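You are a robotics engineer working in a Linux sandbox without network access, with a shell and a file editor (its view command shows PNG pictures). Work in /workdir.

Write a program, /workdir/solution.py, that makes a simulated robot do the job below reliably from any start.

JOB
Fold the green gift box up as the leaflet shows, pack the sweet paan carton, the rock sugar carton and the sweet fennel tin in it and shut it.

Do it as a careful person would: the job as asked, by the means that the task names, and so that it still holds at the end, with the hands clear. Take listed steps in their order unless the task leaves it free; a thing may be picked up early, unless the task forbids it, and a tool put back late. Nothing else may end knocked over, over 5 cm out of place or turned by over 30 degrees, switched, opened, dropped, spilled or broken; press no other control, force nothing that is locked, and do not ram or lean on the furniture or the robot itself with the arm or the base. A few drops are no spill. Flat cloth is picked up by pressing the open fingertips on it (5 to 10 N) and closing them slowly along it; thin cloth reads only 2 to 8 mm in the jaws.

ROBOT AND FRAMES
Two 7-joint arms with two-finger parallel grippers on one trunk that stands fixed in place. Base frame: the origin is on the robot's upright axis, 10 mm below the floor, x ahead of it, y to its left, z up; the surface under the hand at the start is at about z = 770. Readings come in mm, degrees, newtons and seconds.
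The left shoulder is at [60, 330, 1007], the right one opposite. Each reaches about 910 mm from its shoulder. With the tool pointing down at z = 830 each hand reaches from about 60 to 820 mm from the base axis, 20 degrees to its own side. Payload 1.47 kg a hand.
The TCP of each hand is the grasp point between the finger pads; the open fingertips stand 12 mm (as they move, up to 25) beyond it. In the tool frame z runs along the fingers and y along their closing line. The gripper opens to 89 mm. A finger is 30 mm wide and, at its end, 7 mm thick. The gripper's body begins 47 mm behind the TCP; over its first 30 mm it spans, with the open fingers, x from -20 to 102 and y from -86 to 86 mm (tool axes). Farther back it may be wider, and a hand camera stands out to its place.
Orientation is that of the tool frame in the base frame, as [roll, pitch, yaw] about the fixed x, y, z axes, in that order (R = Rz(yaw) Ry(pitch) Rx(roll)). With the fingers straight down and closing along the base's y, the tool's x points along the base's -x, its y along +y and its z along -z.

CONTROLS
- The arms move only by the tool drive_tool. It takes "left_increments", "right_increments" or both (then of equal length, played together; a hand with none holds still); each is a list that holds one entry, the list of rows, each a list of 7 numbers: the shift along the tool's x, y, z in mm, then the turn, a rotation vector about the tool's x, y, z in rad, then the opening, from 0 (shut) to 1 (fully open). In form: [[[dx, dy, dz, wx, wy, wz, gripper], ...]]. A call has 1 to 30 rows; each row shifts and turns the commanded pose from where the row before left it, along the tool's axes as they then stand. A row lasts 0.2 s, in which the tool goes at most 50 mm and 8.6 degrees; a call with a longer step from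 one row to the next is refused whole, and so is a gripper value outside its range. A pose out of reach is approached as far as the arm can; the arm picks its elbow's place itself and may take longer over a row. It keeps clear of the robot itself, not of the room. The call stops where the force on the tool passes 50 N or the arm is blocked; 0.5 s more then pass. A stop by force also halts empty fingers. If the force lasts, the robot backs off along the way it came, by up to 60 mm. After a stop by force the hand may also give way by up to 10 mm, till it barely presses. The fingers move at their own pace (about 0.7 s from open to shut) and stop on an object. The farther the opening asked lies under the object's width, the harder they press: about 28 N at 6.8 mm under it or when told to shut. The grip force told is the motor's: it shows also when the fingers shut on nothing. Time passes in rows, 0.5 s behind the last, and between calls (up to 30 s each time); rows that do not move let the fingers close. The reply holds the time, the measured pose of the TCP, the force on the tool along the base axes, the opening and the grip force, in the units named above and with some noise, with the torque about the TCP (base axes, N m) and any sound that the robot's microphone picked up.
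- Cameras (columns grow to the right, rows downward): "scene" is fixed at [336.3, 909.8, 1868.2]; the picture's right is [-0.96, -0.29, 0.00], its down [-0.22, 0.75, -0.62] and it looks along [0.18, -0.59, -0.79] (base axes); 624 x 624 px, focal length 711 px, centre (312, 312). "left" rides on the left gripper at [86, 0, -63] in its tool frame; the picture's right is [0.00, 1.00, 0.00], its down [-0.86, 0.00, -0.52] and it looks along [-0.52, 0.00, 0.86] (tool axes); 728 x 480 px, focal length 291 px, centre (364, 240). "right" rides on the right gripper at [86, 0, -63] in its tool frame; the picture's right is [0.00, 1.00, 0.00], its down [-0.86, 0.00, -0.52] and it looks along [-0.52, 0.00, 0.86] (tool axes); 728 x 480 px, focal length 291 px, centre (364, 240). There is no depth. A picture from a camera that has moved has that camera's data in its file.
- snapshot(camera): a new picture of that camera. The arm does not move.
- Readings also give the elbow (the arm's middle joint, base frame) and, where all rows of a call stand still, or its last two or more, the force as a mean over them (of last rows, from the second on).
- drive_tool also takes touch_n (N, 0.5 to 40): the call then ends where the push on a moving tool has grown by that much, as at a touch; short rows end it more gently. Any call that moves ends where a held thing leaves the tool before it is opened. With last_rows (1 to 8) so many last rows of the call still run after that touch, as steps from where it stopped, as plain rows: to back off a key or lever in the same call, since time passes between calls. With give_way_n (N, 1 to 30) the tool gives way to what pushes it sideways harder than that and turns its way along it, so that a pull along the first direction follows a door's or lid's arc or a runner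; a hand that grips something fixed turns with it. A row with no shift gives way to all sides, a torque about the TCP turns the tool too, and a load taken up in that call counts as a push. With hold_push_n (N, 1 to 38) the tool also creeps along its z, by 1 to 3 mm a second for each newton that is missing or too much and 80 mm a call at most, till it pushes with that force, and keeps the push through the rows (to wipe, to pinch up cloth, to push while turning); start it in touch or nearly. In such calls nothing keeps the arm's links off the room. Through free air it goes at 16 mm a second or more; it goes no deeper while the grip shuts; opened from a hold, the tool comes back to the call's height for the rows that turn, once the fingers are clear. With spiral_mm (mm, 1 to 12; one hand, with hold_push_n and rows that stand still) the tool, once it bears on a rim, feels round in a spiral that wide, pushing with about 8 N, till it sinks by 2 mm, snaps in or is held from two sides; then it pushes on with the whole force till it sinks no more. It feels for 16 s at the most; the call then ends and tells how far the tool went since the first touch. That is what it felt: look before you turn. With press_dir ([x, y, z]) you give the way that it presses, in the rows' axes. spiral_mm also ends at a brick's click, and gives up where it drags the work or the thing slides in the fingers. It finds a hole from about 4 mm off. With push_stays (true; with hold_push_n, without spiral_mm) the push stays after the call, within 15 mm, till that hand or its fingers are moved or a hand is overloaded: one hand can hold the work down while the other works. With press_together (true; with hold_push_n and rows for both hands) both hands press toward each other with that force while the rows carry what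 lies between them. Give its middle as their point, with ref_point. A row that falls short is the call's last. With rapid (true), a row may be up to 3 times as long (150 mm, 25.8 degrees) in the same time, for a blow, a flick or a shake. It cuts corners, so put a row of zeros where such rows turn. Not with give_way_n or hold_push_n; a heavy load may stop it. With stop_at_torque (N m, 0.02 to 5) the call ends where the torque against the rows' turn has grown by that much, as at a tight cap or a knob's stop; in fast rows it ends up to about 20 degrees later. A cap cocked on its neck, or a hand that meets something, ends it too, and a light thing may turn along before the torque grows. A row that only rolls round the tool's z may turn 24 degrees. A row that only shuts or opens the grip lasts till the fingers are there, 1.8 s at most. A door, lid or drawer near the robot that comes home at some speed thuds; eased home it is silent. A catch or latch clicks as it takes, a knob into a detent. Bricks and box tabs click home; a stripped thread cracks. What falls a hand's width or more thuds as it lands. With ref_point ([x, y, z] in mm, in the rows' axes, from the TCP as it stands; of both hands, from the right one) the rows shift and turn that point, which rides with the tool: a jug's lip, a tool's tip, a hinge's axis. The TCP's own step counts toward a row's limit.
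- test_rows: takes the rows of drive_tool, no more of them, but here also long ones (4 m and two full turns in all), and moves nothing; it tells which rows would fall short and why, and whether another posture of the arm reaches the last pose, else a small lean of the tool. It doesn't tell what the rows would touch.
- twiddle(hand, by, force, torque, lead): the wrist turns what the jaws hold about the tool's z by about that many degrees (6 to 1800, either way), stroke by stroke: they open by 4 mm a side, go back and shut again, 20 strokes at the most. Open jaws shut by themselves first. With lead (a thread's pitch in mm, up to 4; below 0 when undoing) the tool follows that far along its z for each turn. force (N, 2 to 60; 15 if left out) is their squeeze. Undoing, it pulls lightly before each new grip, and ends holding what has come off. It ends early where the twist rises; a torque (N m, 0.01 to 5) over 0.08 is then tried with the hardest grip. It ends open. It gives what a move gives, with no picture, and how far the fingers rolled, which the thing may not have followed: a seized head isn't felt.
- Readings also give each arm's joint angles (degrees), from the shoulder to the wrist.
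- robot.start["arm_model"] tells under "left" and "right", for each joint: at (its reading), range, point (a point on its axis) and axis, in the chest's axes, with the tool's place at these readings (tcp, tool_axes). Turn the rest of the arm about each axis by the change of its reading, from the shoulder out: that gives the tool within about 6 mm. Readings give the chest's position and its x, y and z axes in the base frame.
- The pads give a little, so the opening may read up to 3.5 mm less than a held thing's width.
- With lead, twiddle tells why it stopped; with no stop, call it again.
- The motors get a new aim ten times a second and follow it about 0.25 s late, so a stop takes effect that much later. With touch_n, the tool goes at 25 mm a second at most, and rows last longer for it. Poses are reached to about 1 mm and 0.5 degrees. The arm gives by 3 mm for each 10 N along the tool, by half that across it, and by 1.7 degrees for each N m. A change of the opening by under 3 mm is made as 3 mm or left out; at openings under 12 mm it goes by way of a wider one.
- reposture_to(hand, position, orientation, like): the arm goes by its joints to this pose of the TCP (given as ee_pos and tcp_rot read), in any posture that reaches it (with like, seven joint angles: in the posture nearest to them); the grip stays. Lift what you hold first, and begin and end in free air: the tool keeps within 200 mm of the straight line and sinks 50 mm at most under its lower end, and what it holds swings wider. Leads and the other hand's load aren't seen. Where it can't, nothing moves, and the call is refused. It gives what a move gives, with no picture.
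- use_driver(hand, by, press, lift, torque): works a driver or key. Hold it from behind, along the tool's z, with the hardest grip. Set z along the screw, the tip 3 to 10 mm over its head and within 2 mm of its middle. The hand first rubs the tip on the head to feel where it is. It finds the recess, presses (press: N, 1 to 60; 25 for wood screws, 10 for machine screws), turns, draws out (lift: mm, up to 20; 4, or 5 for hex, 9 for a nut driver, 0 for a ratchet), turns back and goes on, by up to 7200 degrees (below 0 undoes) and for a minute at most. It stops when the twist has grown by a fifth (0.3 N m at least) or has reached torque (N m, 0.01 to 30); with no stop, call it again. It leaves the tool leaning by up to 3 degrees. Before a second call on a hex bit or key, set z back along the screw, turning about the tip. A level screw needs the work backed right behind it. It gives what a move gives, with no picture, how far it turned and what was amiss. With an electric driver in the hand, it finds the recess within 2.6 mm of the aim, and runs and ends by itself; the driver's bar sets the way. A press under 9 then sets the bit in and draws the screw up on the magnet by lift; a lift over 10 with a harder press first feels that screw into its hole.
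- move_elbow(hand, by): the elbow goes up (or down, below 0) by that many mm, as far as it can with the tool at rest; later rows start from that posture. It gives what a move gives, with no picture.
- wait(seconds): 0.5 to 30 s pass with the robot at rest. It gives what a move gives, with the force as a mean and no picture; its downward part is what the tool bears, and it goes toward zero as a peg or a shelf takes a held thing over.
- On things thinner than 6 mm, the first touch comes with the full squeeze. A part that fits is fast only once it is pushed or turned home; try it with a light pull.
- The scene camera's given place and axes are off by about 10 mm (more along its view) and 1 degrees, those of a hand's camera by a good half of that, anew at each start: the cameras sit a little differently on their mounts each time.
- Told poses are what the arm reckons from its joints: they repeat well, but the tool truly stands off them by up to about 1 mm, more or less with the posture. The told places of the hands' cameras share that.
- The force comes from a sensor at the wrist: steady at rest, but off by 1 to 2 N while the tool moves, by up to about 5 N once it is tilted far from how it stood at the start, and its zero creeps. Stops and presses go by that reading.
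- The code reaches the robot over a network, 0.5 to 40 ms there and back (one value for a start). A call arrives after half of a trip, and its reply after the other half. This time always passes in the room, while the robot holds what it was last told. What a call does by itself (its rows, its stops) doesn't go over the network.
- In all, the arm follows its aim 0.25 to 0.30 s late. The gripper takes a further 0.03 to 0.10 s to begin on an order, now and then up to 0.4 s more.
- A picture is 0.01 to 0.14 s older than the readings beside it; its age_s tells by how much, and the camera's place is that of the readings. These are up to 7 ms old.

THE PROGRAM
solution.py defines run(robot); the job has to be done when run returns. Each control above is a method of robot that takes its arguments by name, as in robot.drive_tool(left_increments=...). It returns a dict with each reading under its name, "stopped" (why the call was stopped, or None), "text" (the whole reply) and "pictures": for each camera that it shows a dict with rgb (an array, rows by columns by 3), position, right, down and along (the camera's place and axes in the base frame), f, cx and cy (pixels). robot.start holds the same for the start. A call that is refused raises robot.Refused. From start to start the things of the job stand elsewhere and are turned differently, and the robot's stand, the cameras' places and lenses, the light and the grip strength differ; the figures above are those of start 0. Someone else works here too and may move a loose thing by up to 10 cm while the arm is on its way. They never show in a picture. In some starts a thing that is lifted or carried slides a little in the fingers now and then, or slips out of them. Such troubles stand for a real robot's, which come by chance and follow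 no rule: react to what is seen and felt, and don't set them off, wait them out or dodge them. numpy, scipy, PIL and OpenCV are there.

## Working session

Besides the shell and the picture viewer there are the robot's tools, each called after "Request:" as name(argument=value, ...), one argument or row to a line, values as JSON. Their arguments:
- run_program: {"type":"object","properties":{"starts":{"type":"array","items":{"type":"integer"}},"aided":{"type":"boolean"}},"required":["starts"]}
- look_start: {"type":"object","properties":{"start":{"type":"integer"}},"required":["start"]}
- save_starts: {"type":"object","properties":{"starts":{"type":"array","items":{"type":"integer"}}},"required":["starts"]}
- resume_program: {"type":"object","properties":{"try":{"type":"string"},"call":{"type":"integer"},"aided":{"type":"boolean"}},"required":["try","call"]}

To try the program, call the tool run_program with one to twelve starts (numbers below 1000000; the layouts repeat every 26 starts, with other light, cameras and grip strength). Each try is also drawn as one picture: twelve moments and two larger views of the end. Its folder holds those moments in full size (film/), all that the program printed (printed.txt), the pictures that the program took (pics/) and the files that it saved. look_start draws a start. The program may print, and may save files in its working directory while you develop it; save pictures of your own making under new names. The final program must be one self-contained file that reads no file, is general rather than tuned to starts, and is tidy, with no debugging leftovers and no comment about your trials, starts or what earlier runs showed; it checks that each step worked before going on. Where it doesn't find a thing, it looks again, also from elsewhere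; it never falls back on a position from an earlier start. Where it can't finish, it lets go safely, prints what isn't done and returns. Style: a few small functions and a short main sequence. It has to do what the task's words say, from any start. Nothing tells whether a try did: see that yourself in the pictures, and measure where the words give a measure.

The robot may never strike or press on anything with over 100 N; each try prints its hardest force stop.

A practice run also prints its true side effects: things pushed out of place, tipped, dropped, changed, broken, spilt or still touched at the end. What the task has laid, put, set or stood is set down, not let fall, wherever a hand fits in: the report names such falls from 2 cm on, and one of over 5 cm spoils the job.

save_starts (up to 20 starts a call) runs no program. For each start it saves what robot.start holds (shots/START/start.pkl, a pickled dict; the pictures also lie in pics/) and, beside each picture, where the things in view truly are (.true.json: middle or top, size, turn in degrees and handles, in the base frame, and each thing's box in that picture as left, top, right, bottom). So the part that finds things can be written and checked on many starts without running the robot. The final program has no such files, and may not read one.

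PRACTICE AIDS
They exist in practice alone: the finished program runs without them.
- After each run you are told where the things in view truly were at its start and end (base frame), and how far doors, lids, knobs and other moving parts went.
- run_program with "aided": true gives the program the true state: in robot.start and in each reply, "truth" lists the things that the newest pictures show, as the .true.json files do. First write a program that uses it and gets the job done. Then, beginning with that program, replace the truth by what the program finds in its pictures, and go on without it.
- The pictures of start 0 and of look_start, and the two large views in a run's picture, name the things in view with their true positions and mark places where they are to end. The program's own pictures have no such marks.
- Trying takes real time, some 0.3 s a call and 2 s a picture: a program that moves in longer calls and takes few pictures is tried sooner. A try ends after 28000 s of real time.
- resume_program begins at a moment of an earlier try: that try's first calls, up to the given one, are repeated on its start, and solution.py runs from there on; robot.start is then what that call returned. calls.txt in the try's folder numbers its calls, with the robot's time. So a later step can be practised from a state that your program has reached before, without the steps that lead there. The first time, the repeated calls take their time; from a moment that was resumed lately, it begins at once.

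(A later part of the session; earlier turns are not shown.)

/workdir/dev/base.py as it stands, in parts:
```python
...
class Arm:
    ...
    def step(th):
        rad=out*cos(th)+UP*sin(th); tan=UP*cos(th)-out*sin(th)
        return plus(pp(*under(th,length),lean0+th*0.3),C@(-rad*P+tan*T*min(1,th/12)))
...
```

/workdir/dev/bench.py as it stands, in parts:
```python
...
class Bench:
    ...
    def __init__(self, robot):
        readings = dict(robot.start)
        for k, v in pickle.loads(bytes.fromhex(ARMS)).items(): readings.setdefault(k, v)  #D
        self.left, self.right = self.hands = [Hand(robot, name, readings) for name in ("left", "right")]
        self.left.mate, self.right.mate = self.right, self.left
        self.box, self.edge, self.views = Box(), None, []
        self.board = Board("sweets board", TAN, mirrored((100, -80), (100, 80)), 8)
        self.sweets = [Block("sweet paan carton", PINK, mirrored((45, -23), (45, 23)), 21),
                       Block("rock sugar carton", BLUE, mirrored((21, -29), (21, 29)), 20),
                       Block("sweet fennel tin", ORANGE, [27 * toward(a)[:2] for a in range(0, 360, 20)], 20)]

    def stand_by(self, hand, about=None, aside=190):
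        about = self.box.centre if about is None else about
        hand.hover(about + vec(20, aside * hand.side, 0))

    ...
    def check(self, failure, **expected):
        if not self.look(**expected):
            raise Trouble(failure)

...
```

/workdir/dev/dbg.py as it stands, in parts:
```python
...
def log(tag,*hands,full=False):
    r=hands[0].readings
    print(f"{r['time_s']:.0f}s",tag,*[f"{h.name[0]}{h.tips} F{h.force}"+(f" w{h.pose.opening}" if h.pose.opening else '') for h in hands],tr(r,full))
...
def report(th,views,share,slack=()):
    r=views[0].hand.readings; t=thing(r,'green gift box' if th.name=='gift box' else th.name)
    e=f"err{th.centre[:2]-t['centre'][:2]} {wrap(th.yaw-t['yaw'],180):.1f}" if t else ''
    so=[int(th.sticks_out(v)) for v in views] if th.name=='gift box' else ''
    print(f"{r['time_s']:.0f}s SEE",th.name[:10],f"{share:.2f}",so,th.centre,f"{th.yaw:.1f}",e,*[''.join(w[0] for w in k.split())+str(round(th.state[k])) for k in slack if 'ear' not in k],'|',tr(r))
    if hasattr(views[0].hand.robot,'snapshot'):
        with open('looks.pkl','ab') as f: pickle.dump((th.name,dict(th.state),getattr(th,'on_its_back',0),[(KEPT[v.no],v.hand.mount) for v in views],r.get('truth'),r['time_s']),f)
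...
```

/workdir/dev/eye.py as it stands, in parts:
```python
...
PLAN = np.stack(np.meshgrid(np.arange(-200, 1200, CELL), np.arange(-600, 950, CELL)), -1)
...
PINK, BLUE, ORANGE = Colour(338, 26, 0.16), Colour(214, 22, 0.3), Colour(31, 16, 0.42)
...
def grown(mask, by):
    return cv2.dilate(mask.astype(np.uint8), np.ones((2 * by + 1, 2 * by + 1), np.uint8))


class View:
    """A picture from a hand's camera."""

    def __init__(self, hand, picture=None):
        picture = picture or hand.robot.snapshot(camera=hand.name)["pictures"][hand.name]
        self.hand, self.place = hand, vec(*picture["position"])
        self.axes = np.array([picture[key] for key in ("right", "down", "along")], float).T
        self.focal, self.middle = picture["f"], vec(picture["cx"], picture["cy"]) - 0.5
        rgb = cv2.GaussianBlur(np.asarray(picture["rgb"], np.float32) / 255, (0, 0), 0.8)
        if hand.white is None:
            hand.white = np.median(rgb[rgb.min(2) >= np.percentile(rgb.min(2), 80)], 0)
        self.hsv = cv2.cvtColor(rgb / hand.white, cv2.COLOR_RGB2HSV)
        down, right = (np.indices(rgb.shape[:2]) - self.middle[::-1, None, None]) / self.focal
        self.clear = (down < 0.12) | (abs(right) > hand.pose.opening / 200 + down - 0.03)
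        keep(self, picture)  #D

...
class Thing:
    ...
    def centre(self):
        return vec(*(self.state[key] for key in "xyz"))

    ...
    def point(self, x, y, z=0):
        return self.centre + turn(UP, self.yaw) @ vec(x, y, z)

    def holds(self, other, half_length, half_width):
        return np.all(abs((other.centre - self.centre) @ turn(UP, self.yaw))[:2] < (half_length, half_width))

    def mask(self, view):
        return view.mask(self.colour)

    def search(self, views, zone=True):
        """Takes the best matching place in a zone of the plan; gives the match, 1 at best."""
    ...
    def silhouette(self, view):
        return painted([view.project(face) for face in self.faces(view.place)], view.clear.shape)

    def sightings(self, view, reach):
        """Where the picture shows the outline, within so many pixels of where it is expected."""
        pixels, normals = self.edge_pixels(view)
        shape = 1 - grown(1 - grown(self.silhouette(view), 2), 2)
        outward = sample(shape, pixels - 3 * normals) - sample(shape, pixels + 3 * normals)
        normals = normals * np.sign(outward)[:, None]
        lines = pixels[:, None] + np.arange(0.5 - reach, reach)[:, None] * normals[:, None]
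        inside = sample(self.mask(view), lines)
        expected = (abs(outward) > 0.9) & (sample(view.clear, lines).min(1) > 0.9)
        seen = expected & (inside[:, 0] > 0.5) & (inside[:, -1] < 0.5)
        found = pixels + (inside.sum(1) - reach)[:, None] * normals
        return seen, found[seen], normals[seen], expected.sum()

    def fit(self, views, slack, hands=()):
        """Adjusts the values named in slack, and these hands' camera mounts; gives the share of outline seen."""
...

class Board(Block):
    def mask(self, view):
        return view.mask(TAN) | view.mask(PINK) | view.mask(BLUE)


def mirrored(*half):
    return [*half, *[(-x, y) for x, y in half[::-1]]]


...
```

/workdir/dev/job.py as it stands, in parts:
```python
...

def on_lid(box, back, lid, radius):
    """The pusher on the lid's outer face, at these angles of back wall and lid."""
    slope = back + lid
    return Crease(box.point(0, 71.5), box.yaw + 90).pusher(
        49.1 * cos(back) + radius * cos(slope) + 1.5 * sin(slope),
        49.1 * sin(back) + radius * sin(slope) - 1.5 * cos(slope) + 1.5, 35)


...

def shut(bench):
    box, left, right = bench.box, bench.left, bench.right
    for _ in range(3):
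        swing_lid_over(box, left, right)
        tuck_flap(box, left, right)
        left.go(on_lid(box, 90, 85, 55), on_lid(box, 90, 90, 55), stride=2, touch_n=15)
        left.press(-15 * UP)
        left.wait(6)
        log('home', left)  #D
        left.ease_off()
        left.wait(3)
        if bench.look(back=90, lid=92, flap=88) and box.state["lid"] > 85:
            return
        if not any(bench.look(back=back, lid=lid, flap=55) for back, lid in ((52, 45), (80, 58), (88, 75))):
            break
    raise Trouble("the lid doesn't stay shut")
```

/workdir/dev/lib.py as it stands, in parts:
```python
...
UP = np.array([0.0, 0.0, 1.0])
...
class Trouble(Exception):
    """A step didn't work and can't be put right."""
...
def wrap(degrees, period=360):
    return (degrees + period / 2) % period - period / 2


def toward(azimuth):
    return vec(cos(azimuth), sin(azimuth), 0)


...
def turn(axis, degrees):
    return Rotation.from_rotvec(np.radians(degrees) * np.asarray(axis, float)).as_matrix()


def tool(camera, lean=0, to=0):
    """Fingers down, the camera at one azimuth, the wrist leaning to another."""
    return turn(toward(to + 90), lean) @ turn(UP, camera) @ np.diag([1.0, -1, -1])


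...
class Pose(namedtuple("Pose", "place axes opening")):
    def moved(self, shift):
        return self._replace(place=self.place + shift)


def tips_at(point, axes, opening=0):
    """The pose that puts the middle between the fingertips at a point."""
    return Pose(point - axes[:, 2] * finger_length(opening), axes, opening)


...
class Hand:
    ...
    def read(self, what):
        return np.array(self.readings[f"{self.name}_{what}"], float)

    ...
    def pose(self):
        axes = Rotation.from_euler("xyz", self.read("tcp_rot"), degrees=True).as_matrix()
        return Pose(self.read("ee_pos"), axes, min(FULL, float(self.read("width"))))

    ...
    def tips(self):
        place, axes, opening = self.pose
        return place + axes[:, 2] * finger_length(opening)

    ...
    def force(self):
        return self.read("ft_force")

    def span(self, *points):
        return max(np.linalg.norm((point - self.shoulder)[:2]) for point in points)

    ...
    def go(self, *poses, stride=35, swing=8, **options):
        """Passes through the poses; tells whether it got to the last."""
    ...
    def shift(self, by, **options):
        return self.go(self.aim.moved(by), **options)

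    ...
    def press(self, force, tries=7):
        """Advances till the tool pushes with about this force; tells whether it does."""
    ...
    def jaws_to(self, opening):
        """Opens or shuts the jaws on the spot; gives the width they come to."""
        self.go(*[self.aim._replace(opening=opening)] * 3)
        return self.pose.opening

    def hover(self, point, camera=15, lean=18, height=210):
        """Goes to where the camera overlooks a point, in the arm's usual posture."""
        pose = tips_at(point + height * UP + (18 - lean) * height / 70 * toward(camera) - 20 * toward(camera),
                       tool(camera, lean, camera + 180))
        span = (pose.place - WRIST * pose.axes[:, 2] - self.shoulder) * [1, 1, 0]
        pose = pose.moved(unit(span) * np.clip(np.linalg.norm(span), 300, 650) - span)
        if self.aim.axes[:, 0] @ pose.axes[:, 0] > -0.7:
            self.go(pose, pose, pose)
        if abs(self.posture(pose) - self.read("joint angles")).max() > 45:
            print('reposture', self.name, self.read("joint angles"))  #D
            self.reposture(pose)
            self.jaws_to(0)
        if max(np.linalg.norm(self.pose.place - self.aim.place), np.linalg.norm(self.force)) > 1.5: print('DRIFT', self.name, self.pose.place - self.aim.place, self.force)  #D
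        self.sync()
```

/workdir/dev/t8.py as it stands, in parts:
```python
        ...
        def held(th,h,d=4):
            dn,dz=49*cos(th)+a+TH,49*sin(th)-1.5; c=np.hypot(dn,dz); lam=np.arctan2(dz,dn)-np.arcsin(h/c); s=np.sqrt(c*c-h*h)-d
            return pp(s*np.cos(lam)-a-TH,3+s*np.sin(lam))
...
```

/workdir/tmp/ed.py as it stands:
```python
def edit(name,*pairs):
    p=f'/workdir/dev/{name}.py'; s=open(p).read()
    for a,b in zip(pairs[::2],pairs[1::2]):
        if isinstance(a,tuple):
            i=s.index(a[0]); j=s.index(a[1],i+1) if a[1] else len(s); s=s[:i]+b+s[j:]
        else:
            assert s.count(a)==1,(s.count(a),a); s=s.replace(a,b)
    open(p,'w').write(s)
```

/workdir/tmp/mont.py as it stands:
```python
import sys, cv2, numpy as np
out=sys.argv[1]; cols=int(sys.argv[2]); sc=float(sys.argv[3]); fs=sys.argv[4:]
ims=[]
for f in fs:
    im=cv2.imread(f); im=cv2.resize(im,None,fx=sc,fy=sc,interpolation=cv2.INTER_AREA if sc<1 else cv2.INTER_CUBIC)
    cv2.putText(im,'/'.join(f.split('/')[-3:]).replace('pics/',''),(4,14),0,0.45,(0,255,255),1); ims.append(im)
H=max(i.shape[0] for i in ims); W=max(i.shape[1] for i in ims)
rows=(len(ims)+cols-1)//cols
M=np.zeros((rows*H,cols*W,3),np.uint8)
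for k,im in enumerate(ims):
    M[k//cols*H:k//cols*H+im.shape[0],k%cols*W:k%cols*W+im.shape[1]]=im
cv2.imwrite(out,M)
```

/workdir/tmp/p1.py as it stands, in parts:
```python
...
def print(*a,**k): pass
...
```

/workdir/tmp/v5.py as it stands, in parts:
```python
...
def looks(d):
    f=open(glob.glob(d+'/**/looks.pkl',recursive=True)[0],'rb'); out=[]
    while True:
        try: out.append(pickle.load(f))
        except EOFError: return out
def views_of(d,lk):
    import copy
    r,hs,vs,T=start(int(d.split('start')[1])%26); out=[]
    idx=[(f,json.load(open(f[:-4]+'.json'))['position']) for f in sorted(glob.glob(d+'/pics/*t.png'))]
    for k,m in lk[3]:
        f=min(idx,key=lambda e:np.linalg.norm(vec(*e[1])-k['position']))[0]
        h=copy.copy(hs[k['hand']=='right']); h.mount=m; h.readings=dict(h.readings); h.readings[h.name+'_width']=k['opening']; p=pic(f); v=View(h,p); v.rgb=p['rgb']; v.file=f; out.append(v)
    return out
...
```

```bash
cd /workdir && mkdir -p keep/052 && cp dev/{lib,eye,bench,job,main}.py keep/052/; ./lg 52 40 "== pack"; grep -h DRIFT runs/052*/log.txt | head -20;  ./lg 52 49 "== pack"
```

```text
== pack 449.6
match 0.61 15 452s SEE sweet paan 1.00 [571.3 -111.6 775.3] 241.1 err[-0.7 0.4] -0.9 | 
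match 0.81 70 455s SEE sweet paan 0.98 [572.2 -111.2 775.3] 241.9 err[0.2 0.8] -0.1 | 
463s grip 5.8 r[571. -111.5 782.2] F[-0.6 0.2 0.7] w45.4 
472s set 5.6 r[455.6 131.2 778.2] F[-0.4 0.3 0.2] w45.4 
DRIFT right [0.4 -0.4 0.3] [-0.1 1. 1.2]
480s SEE 0.80 [0, 0] [495. 136. 767.3] 9.7 err[-0. -1.] -0.3 f90 t88 i92 b38 l0 f48 rs92 rw95 ls91 lw90 | 
inside [0.97, 0.95]
match 0.87 15 483s SEE rock sugar 0.89 [638.6 -161.9 775.3] 330.8 err[0.6 1.1] 88.8 | 
492s grip 0.1 r[638. -161.4 781.7] F[-0.6 -0.3 0.4] w54.7 
DRIFT right [-0.9 0.7 0.5] [-0.6 0.8 1.2]
498s SEE 0.78 [0, 0] [495.2 135.8 767.3] 9.9 err[0.2 -1.2] -0.1 f90 t89 i92 b38 l0 f48 rs92 rw96 ls90 lw91 | 
inside [0.12, 0.12]
match 0.83 15 502s SEE rock sugar 1.00 [618.4 -97.7 775.3] 328.5 err[0.4 0.3] 86.5 | 
512s grip 5.6 r[619.8 -98. 782.8] F[-0.5 -0.5 0.6] w58.2 
522s set 5.3 r[519.5 172.8 778.1] F[-0.8 0.1 0.3] w58.2 
530s SEE 0.78 [0, 0] [495.2 135.9 767.3] 9.9 err[0.2 -1.1] -0.1 f90 t89 i92 b38 l1 f48 rs92 rw96 ls91 lw91 | 
inside [0.95, 0.94]
match 0.64 15 533s SEE sweet fenn 0.44 [668.7 -72.6 775.3] 313.1 err[2.7 1.4] 36.1 | 
match 0.46 70 535s SEE sweet fenn 0.33 [680.2 -76. 775.3] 330.2 err[14.2 -2.] 53.2 | 
match 0.46 -40 539s SEE sweet fenn 0.24 [665. -67.2 775.3] 287.5 err[-1. 6.8] 10.5 | 
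Stopped: the sweet fennel tin isn't to be seen. Not done: pack, shut
DRIFT left [-0.9 -1.7  0.5] [-0.3 -0.3  0.3]
DRIFT left [-2.  -0.2 -0.5] [ 0.1  0.  -0.2]
DRIFT right [-0.1 -0.4  1.7] [0.8 0.7 0.8]
DRIFT right [ 0.4  0.  -0.4] [0.1 1.4 1. ]
DRIFT right [-0.  -0.1 -0.5] [0.1 1.3 1. ]
DRIFT right [0.9 0.8 0.3] [0.4 1.5 0.7]
DRIFT right [ 0.8  0.3 -1. ] [0.5 1.3 0.6]
DRIFT right [ 0.5  1.1 -1.1] [0.2 1.3 0.8]
DRIFT right [ 0.3  0.5 -1.4] [0.2 0.7 0.7]
DRIFT right [-0.   0.4  0.2] [-0.4  1.1  1. ]
DRIFT right [-1.5 -0.3  0.5] [-0.5  0.6  0.9]
DRIFT right [ 1.1 -0.3 -1. ] [-0.5  1.2  0.8]
DRIFT right [-0.8  0.8  0.8] [-0.5  1.   1.5]
DRIFT right [ 0.4 -0.4  0.3] [-0.1  1.   1.2]
DRIFT right [-0.9  0.7  0.5] [-0.6  0.8  1.2]
DRIFT left [-0.2 -0.9 -0.2] [ 1.6  0.  -0.1]
DRIFT left [-0.6  1.3 -1.3] [ 1.  -0.4  0.4]
DRIFT left [-1.7  0.   0.2] [ 1.1 -0.5  0.7]
DRIFT left [-1.2  0.4  1.4] [ 0.9 -0.3  0.5]
DRIFT right [ 1.6  1.5 -0.2] [-0.5 -0.2 -0.3]
== pack 506.2
match 0.86 15 508s SEE sweet paan 0.96 [562.8 47.6 768.6] 180.1 err[-1.2 0.6] 0.1 | 
DRIFT right [-0.5 -0.1 1.6] [0.2 0.1 -0.4]
520s grip 7.0 l[563.8 48.7 774.9] F[0.7 -0.3 0.2] w45.6 
530s set 6.9 l[432.4 274.7 769.9] F[0.4 -0.2 -0.5] w45.6 
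DRIFT left [0.5 1. -0.6] [1.4 -0.6 -0.1]
DRIFT right [1.2 0.7 -0.9] [-0.4 0. -0.2]
539s SEE 0.94 [0, 0] [471.1 271.7 760.6] -360.5 err[0.1 -0.3] -0.5 f90 t88 i92 b39 l1 f50 rs91 rw91 ls90 lw92 | [471, 272, 761] y0 t0
inside [0.98, 0.53]
match 0.86 15 541s SEE rock sugar 0.90 [577.7 129.9 768.6] 270.7 err[-0.3 0.9] -89.3 | 
552s grip 5.6 l[576.6 129.8 774.9] F[0.8 0. 0.6] w57.7 
560s set 6.0 l[500.6 304.7 771.] F[0.6 0. -0.5] w57.7 
569s SEE 0.94 [0, 0] [470.9 271.4 760.6] -360.6 err[-0.1 -0.6] -0.6 f90 t89 i92 b38 l2 f50 rs91 rw90 ls90 lw91 | 
inside [0.95, 0.98]
match 0.85 15 572s SEE sweet fenn 1.00 [470.2 120.7 768.6] 327.5 err[0.2 1.7] -32.5 | 
582s grip 17.7 l[470.3 120.2 776.8] F[0.5 -0.1 0.3] w53.2 
591s set 17.9 l[501. 248.7 771.5] F[0.5 -0.2 -0.4] w53.2 
599s SEE 0.93 [0, 0] [471.1 272. 760.6] -360.5 err[0.1 -0.] -0.5 f90 t89 i92 b38 l2 f50 rs91 rw90 ls90 lw91 | 
inside [0.99, 0.97]
== shut 599.2
617s up l[471.5 305.3 844.8] F[2.7 0.2 1.6] r[468.5 198.8 809.7] F[-0.3 -1.1 5.9] Bwall:90 lid:50
625s tucked l[471.3 298.8 833.4] F[2.7 2.4 1.9] r[469.8 198.9 814.3] F[-1.1 -2.4 -0.1] RBear:90 [470, 271, 761] y0 t0 flap:105 lid:65
627s in l[471.5 295.9 824.] F[-0.5 3.8 9.1] r[470.3 197. 812.7] F[-0.5 -4.8 -0.3] [471, 271, 761] y0 t0 flap:103 lid:77
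637s home l[471.4 293.7 811.7] F[2.3 0.5 12.2] flap:87 lid:93
648s SEE 0.97 [0, 0] [471.5 271.2 760.6] -360.5 err[0.5 0.2] -0.5 f90 t90 i92 b87 l90 f88 rs93 rw90 ls91 lw91 | Bwall:88 LBear:90 RBear:89 flap:85 lid:95
The gift box is folded, packed and shut.
```

View /workdir/runs/052_start49/film.png

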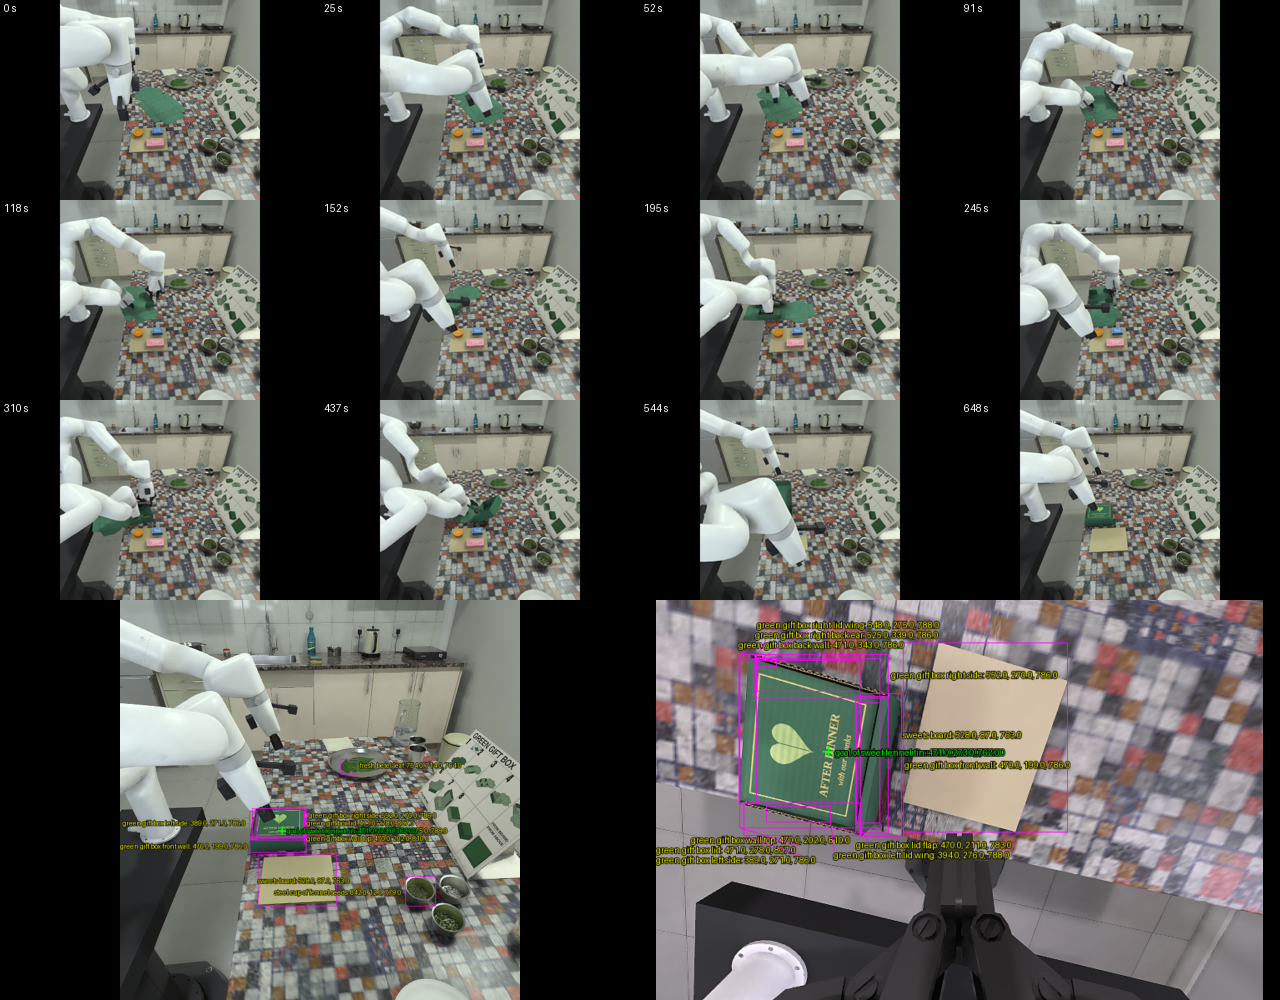

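```bash
cd /workdir && python3 - <<'E'
exec(open('tmp/v5.py').read().split("\nif __name__")[0])
d='runs/052_start40'; fs=[]
for lk in looks(d):
    if lk[5]>480:
        P(lk[0],lk[5],[(t['name'][:10],t['centre'],t.get('tilt')) for t in lk[4] if 'tin' in t['name'] or 'sugar' in t['name']])
        if lk[0]!='gift box': fs.append(views_of(d,lk)[0].file)
import os; os.system('python3 tmp/mont.py tmp/m.jpg 3 0.7 '+' '.join(fs[:3]))
E
awk '$2>501 && $2<524' runs/052_start40/calls.txt | tr '\n' ';'
```

```text
gift box 480.2 [('rock sugar', [638.0, -163.0, 786.0], 0), ('sweet fenn', [679.0, -63.0, 786.0], 0)]
rock sugar carton 483.3 [('rock sugar', [638.0, -163.0, 786.0], 0), ('sweet fenn', [679.0, -63.0, 786.0], 0)]
gift box 498.4 [('rock sugar', [618.0, -98.0, 786.0], 0), ('sweet fenn', [679.0, -63.0, 786.0], 0)]
rock sugar carton 501.5 [('rock sugar', [618.0, -98.0, 786.0], 0), ('sweet fenn', [679.0, -63.0, 786.0], 0)]
gift box 529.8 [('rock sugar', [521.0, 170.0, 781.0], 0), ('sweet fenn', [666.0, -74.0, 802.0], 84)]
sweet fennel tin 532.9 [('rock sugar', [521.0, 170.0, 781.0], 0), ('sweet fenn', [666.0, -74.0, 802.0], 84)]
sweet fennel tin 535.4 [('rock sugar', [521.0, 170.0, 781.0], 0), ('sweet fenn', [666.0, -74.0, 802.0], 84)]
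sweet fennel tin 539.4 [('rock sugar', [521.0, 170.0, 781.0], 0), ('sweet fenn', [666.0, -74.0, 802.0], 84)]
259 501.5 s drive_tool;260 501.5 s snapshot;261 503.2 s drive_tool;262 506.4 s drive_tool;263 508.0 s drive_tool;264 510.2 s drive_tool;265 511.6 s drive_tool;266 513.0 s drive_tool;267 517.0 s drive_tool;268 518.1 s drive_tool;269 520.7 s drive_tool;270 522.1 s drive_tool;271 523.5 s drive_tool;
```

View /workdir/tmp/m.jpg

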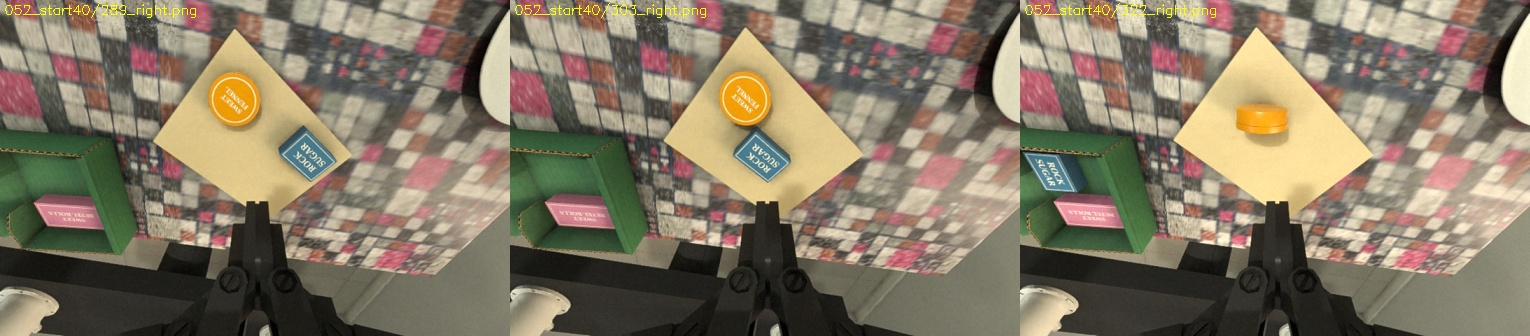

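```bash
cd /workdir/tmp; python3 - <<'E'
from ed import edit
edit('lib',"np.linalg.norm(self.force)) > 1.5:","np.linalg.norm(self.force)) > 2.8:")
edit('eye','''        self.clear = (down < 0.12) | (abs(right) > hand.pose.opening / 200 + down - 0.03)
''','''        opening = hand.pose.opening
        self.clear = (down < 0.12) | (abs(right) > opening / 200 + down - 0.03) | (abs(right) < opening / 260) & (down < 0.65)
''',
'''    def mask(self, view):
        return 1 - grown(1 - grown(cv2.medianBlur(view.mask(self.colour).astype(np.uint8), 3), 3), 3)

''','',
'''class Board(Block):''','''class Sweet(Block):
    """It is gripped along its y; slot is its place in the box."""

    def __init__(self, name, colour, outline, slot):
        super().__init__(name, colour, outline, 20.5)
        self.slot, self.width, self.round = slot, 2 * max(y for _, y in outline), len(outline) > 4

    def mask(self, view):
        return closed(cv2.medianBlur(view.mask(self.colour).astype(np.uint8), 3), 3)


class Board(Block):''',
'1 - grown(1 - grown(self.silhouette(view), 2), 2)','closed(self.silhouette(view), 2)',
'''class View:''','''def closed(mask, by):
    return 1 - grown(1 - grown(mask, by), by)


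class View:''',
'''    def holds(self, other,''','''    def along(self, outline):
        """Points along an outline in its frame."""
        corners = np.array([self.point(x, y) for x, y in outline])
        return np.linspace(corners, np.roll(corners, 1, 0), 12).reshape(-1, 3)

    def holds(self, other,''')
edit('bench',('''        self.sweets = [Block''','''
    def stand_by'''),'''        self.sweets = [Sweet("sweet paan carton", PINK, mirrored((45, -23), (45, 23)), (-40, 2)),
                       Sweet("rock sugar carton", BLUE, mirrored((21, -29), (21, 29)), (30, 33)),
                       Sweet("sweet fennel tin", ORANGE, [27 * toward(a)[:2] for a in range(0, 360, 18)], (30, -22))]
''')
edit('job',('SLOTS = ','\n\ndef on_lid'),'''def find_sweets(bench, missing):
    """Looks for sweets on and around the board, from several sides if need be."""
    about, level = bench.board.centre, bench.box.state["z"]

    def seen(sweet):
        sweet.state["z"] = level + 8
        match = sweet.search(views, np.linalg.norm(PLAN - about[:2], axis=2) < radius)
        sweet.state["z"] = level + 8 * bench.board.holds(sweet, 100, 80)
        share = sweet.fit(views, {"x": 15, "y": 15, "yaw": 8})
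        print(f'match {match:.2f}', camera, end=' '); report(sweet, views, share)  #D
        return match + share > 1.45

    for camera, height, radius in ((15, 150, 150), (70, 150, 240), (-40, 220, 400)):
        if missing:
            bench.right.hover(about, camera, 0, height)
            views = [View(bench.right)]
            missing = [sweet for sweet in missing if not seen(sweet)]
    if missing:
        raise Trouble(f"the {missing[0].name} isn't to be seen")


def is_inside(bench, sweet):
    """Tells whether the last pictures of the box show a sweet in it."""
    zone = np.linalg.norm(PLAN - bench.box.centre[:2], axis=2) < 100
    sweet.state["z"] = bench.box.state["z"] + 3
    view = max(bench.views, key=lambda view: sweet.search([view], zone))
    print(f'inside {sweet.search([view], zone):.2f}', (sweet.centre - bench.box.point(*sweet.slot))[:2], end=' ')  #D
    return sweet.search([view], zone) > 0.55 and bench.box.holds(sweet, 70, 60)


def best_grasp(bench, sweet):
    """The room that the open fingers have at a sweet (4 mm will do), and the camera's azimuth for it."""
    others = np.vstack([bench.box.along(mirrored((81 + more, -68 - more), (81 + more, 68 + more))) for more in (-6, 9)]
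                       + [other.along(other.outline) for other in bench.sweets if other is not sweet])

    def room(camera):
        x, y, _ = abs((others - sweet.centre) @ turn(UP, camera)).T
        return np.maximum(x - 15, y - sweet.width / 2 - 17).min(initial=4)

    camera = max((60, 30, 90, 0, 120, -30), key=room) if sweet.round else 40 + wrap(sweet.yaw - 40, 180)
    return room(camera), camera


def pick_up(hand, sweet, camera):
    """Grips a sweet lightly, if it still lies where it was seen; tells whether it is held."""
    grasp = tips_at(sweet.centre + 5 * UP, tool(camera), sweet.width)._replace(opening=sweet.width + 18)
    hand.go(grasp.moved(110 * UP), grasp.moved(32 * UP), grasp.moved(30 * UP))
    views = [View(hand)]; print('low', end=' '); report(sweet, views, sweet.fit(views, {"x": 2, "y": 2}))  #D
    if sweet.fit([View(hand)], {"x": 2, "y": 2}) > 0.45 and hand.go(grasp, stride=3, touch_n=5):
        hand.jaws_to(sweet.width + 6)
        hand.jaws_to(sweet.width - 3)
        log('grip %.1f' % hand.read('grip_force'), hand)  #D
    return hand.shift(58 * UP, stride=20) and hand.read("grip_force") > 2


def put_in(hand, box, slot):
    down = tips_at(box.point(*slot, 3 + 5), tool(box.yaw + 90), hand.aim.opening)
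    if hand.go(down.moved(63 * UP), stride=25):
        if hand.go(down.moved(10 * UP), stride=4, touch_n=5):
            hand.go(down, stride=2, touch_n=5)
        log('set %.1f' % hand.read('grip_force'), hand)  #D
    elif hand.read("grip_force") > 2:
        raise Trouble("the box is out of reach")
    hand.jaws_to(down.opening + 9)


def pack(bench):
    """Packs the sweets in their order, unless one is in the way of another or has fallen beside its slot."""
    box = bench.box
    for _ in range(10):
        outside = [sweet for sweet in bench.sweets if not is_inside(bench, sweet)]
        find_sweets(bench, outside)
        astray = [sweet for sweet in bench.sweets if sweet not in outside and best_grasp(bench, sweet)[0] > 0
                  and np.linalg.norm(sweet.centre - box.point(*sweet.slot)) > 14]
        if not outside:
            return
        sweet = max(astray + outside, key=lambda sweet: best_grasp(bench, sweet)[0])
        hand = min(bench.right, bench.left, key=lambda hand: max(695, hand.span(sweet.centre, box.point(*sweet.slot))))
        bench.stand_by(hand.mate, sweet.centre if hand is bench.left else box.centre, 300)
        if pick_up(hand, sweet, best_grasp(bench, sweet)[1]):
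            put_in(hand, box, sweet.slot)
        hand.shift(80 * UP, stride=20)
        bench.check("the box is lost")
    raise Trouble("the sweets can't be put in")
''',
'''        left.go(on_lid(box, 90, 85, 55), on_lid(box, 90, 90, 55), stride=2, touch_n=15)
        left.press(-15 * UP)
''','''        press_level(box, left)
''',
'''def shut(bench):''','''def press_level(box, left):
    """Pushes the lid down till it is level with the walls."""
    for _ in range(8):
        above = left.tips[2] - box.state["z"] - 53
        if above < 0.8 or left.force[2] > 25:
            return
        left.shift(-min(above, 5) * UP, stride=1.5)


def shut(bench):''')
E
cd ..; ./mk; cat > sm <<'E'
#!/usr/bin/env python3
"""./sm RUN : terse per-start digest of the logs"""
import sys,glob,re
for f in sorted(glob.glob(f'/workdir/runs/{int(sys.argv[1]):03d}_*/log.txt')):
    print('#####',f.split('/')[-2]); step=''
    for l in open(f):
        l=re.sub(r' +',' ',l).replace('[ ','[').replace(' ]',']').replace('SEE gift box','SEE').rstrip()
        if l.startswith('=='): step=l.split()[1]
        odd=('!!' in l and not re.fullmatch(r" !! \['heard: click(, click)?'\]",l)) or re.search(r'no edge|Stopped|DRIFT|Retry|s press ',l)
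        if m:=re.search(r'SEE (\S+) \[([\d, ]*)\].*?(?:err\[(\S+) (\S+)\] (\S+)|\|)',l):
            odd=odd or float(m[1])<.68 or max(map(int,m[2].split(',')))>200 or (m[3] and step!='find_things' and (max(abs(float(m[3])),abs(float(m[4])))>2.6 or abs(float(m[5]))>1.6))
        if m:=re.search(r'match (\S+) \S+ \S+ SEE .{10} (\S+)',l): odd=odd or float(m[1])+float(m[2])<1.55
        if m:=re.search(r'low \S+ SEE .{10} (\S+)',l): odd=odd or float(m[1])<.7
        if odd: print(step[-10:],re.sub(r'inside \S+ \[.*?\] ','',l)[:170])
        elif step=='shut' and re.search(r's (tucked|in|home) ',l): print('   ',l.split()[1],re.search(r'F\[.*?\]',l)[0],*re.findall(r'(?:flap|lid|Bwall):\d+',l),end='\n' if 'home' in l else ';')
E
chmod +x sm
```

```text
(no output)
```

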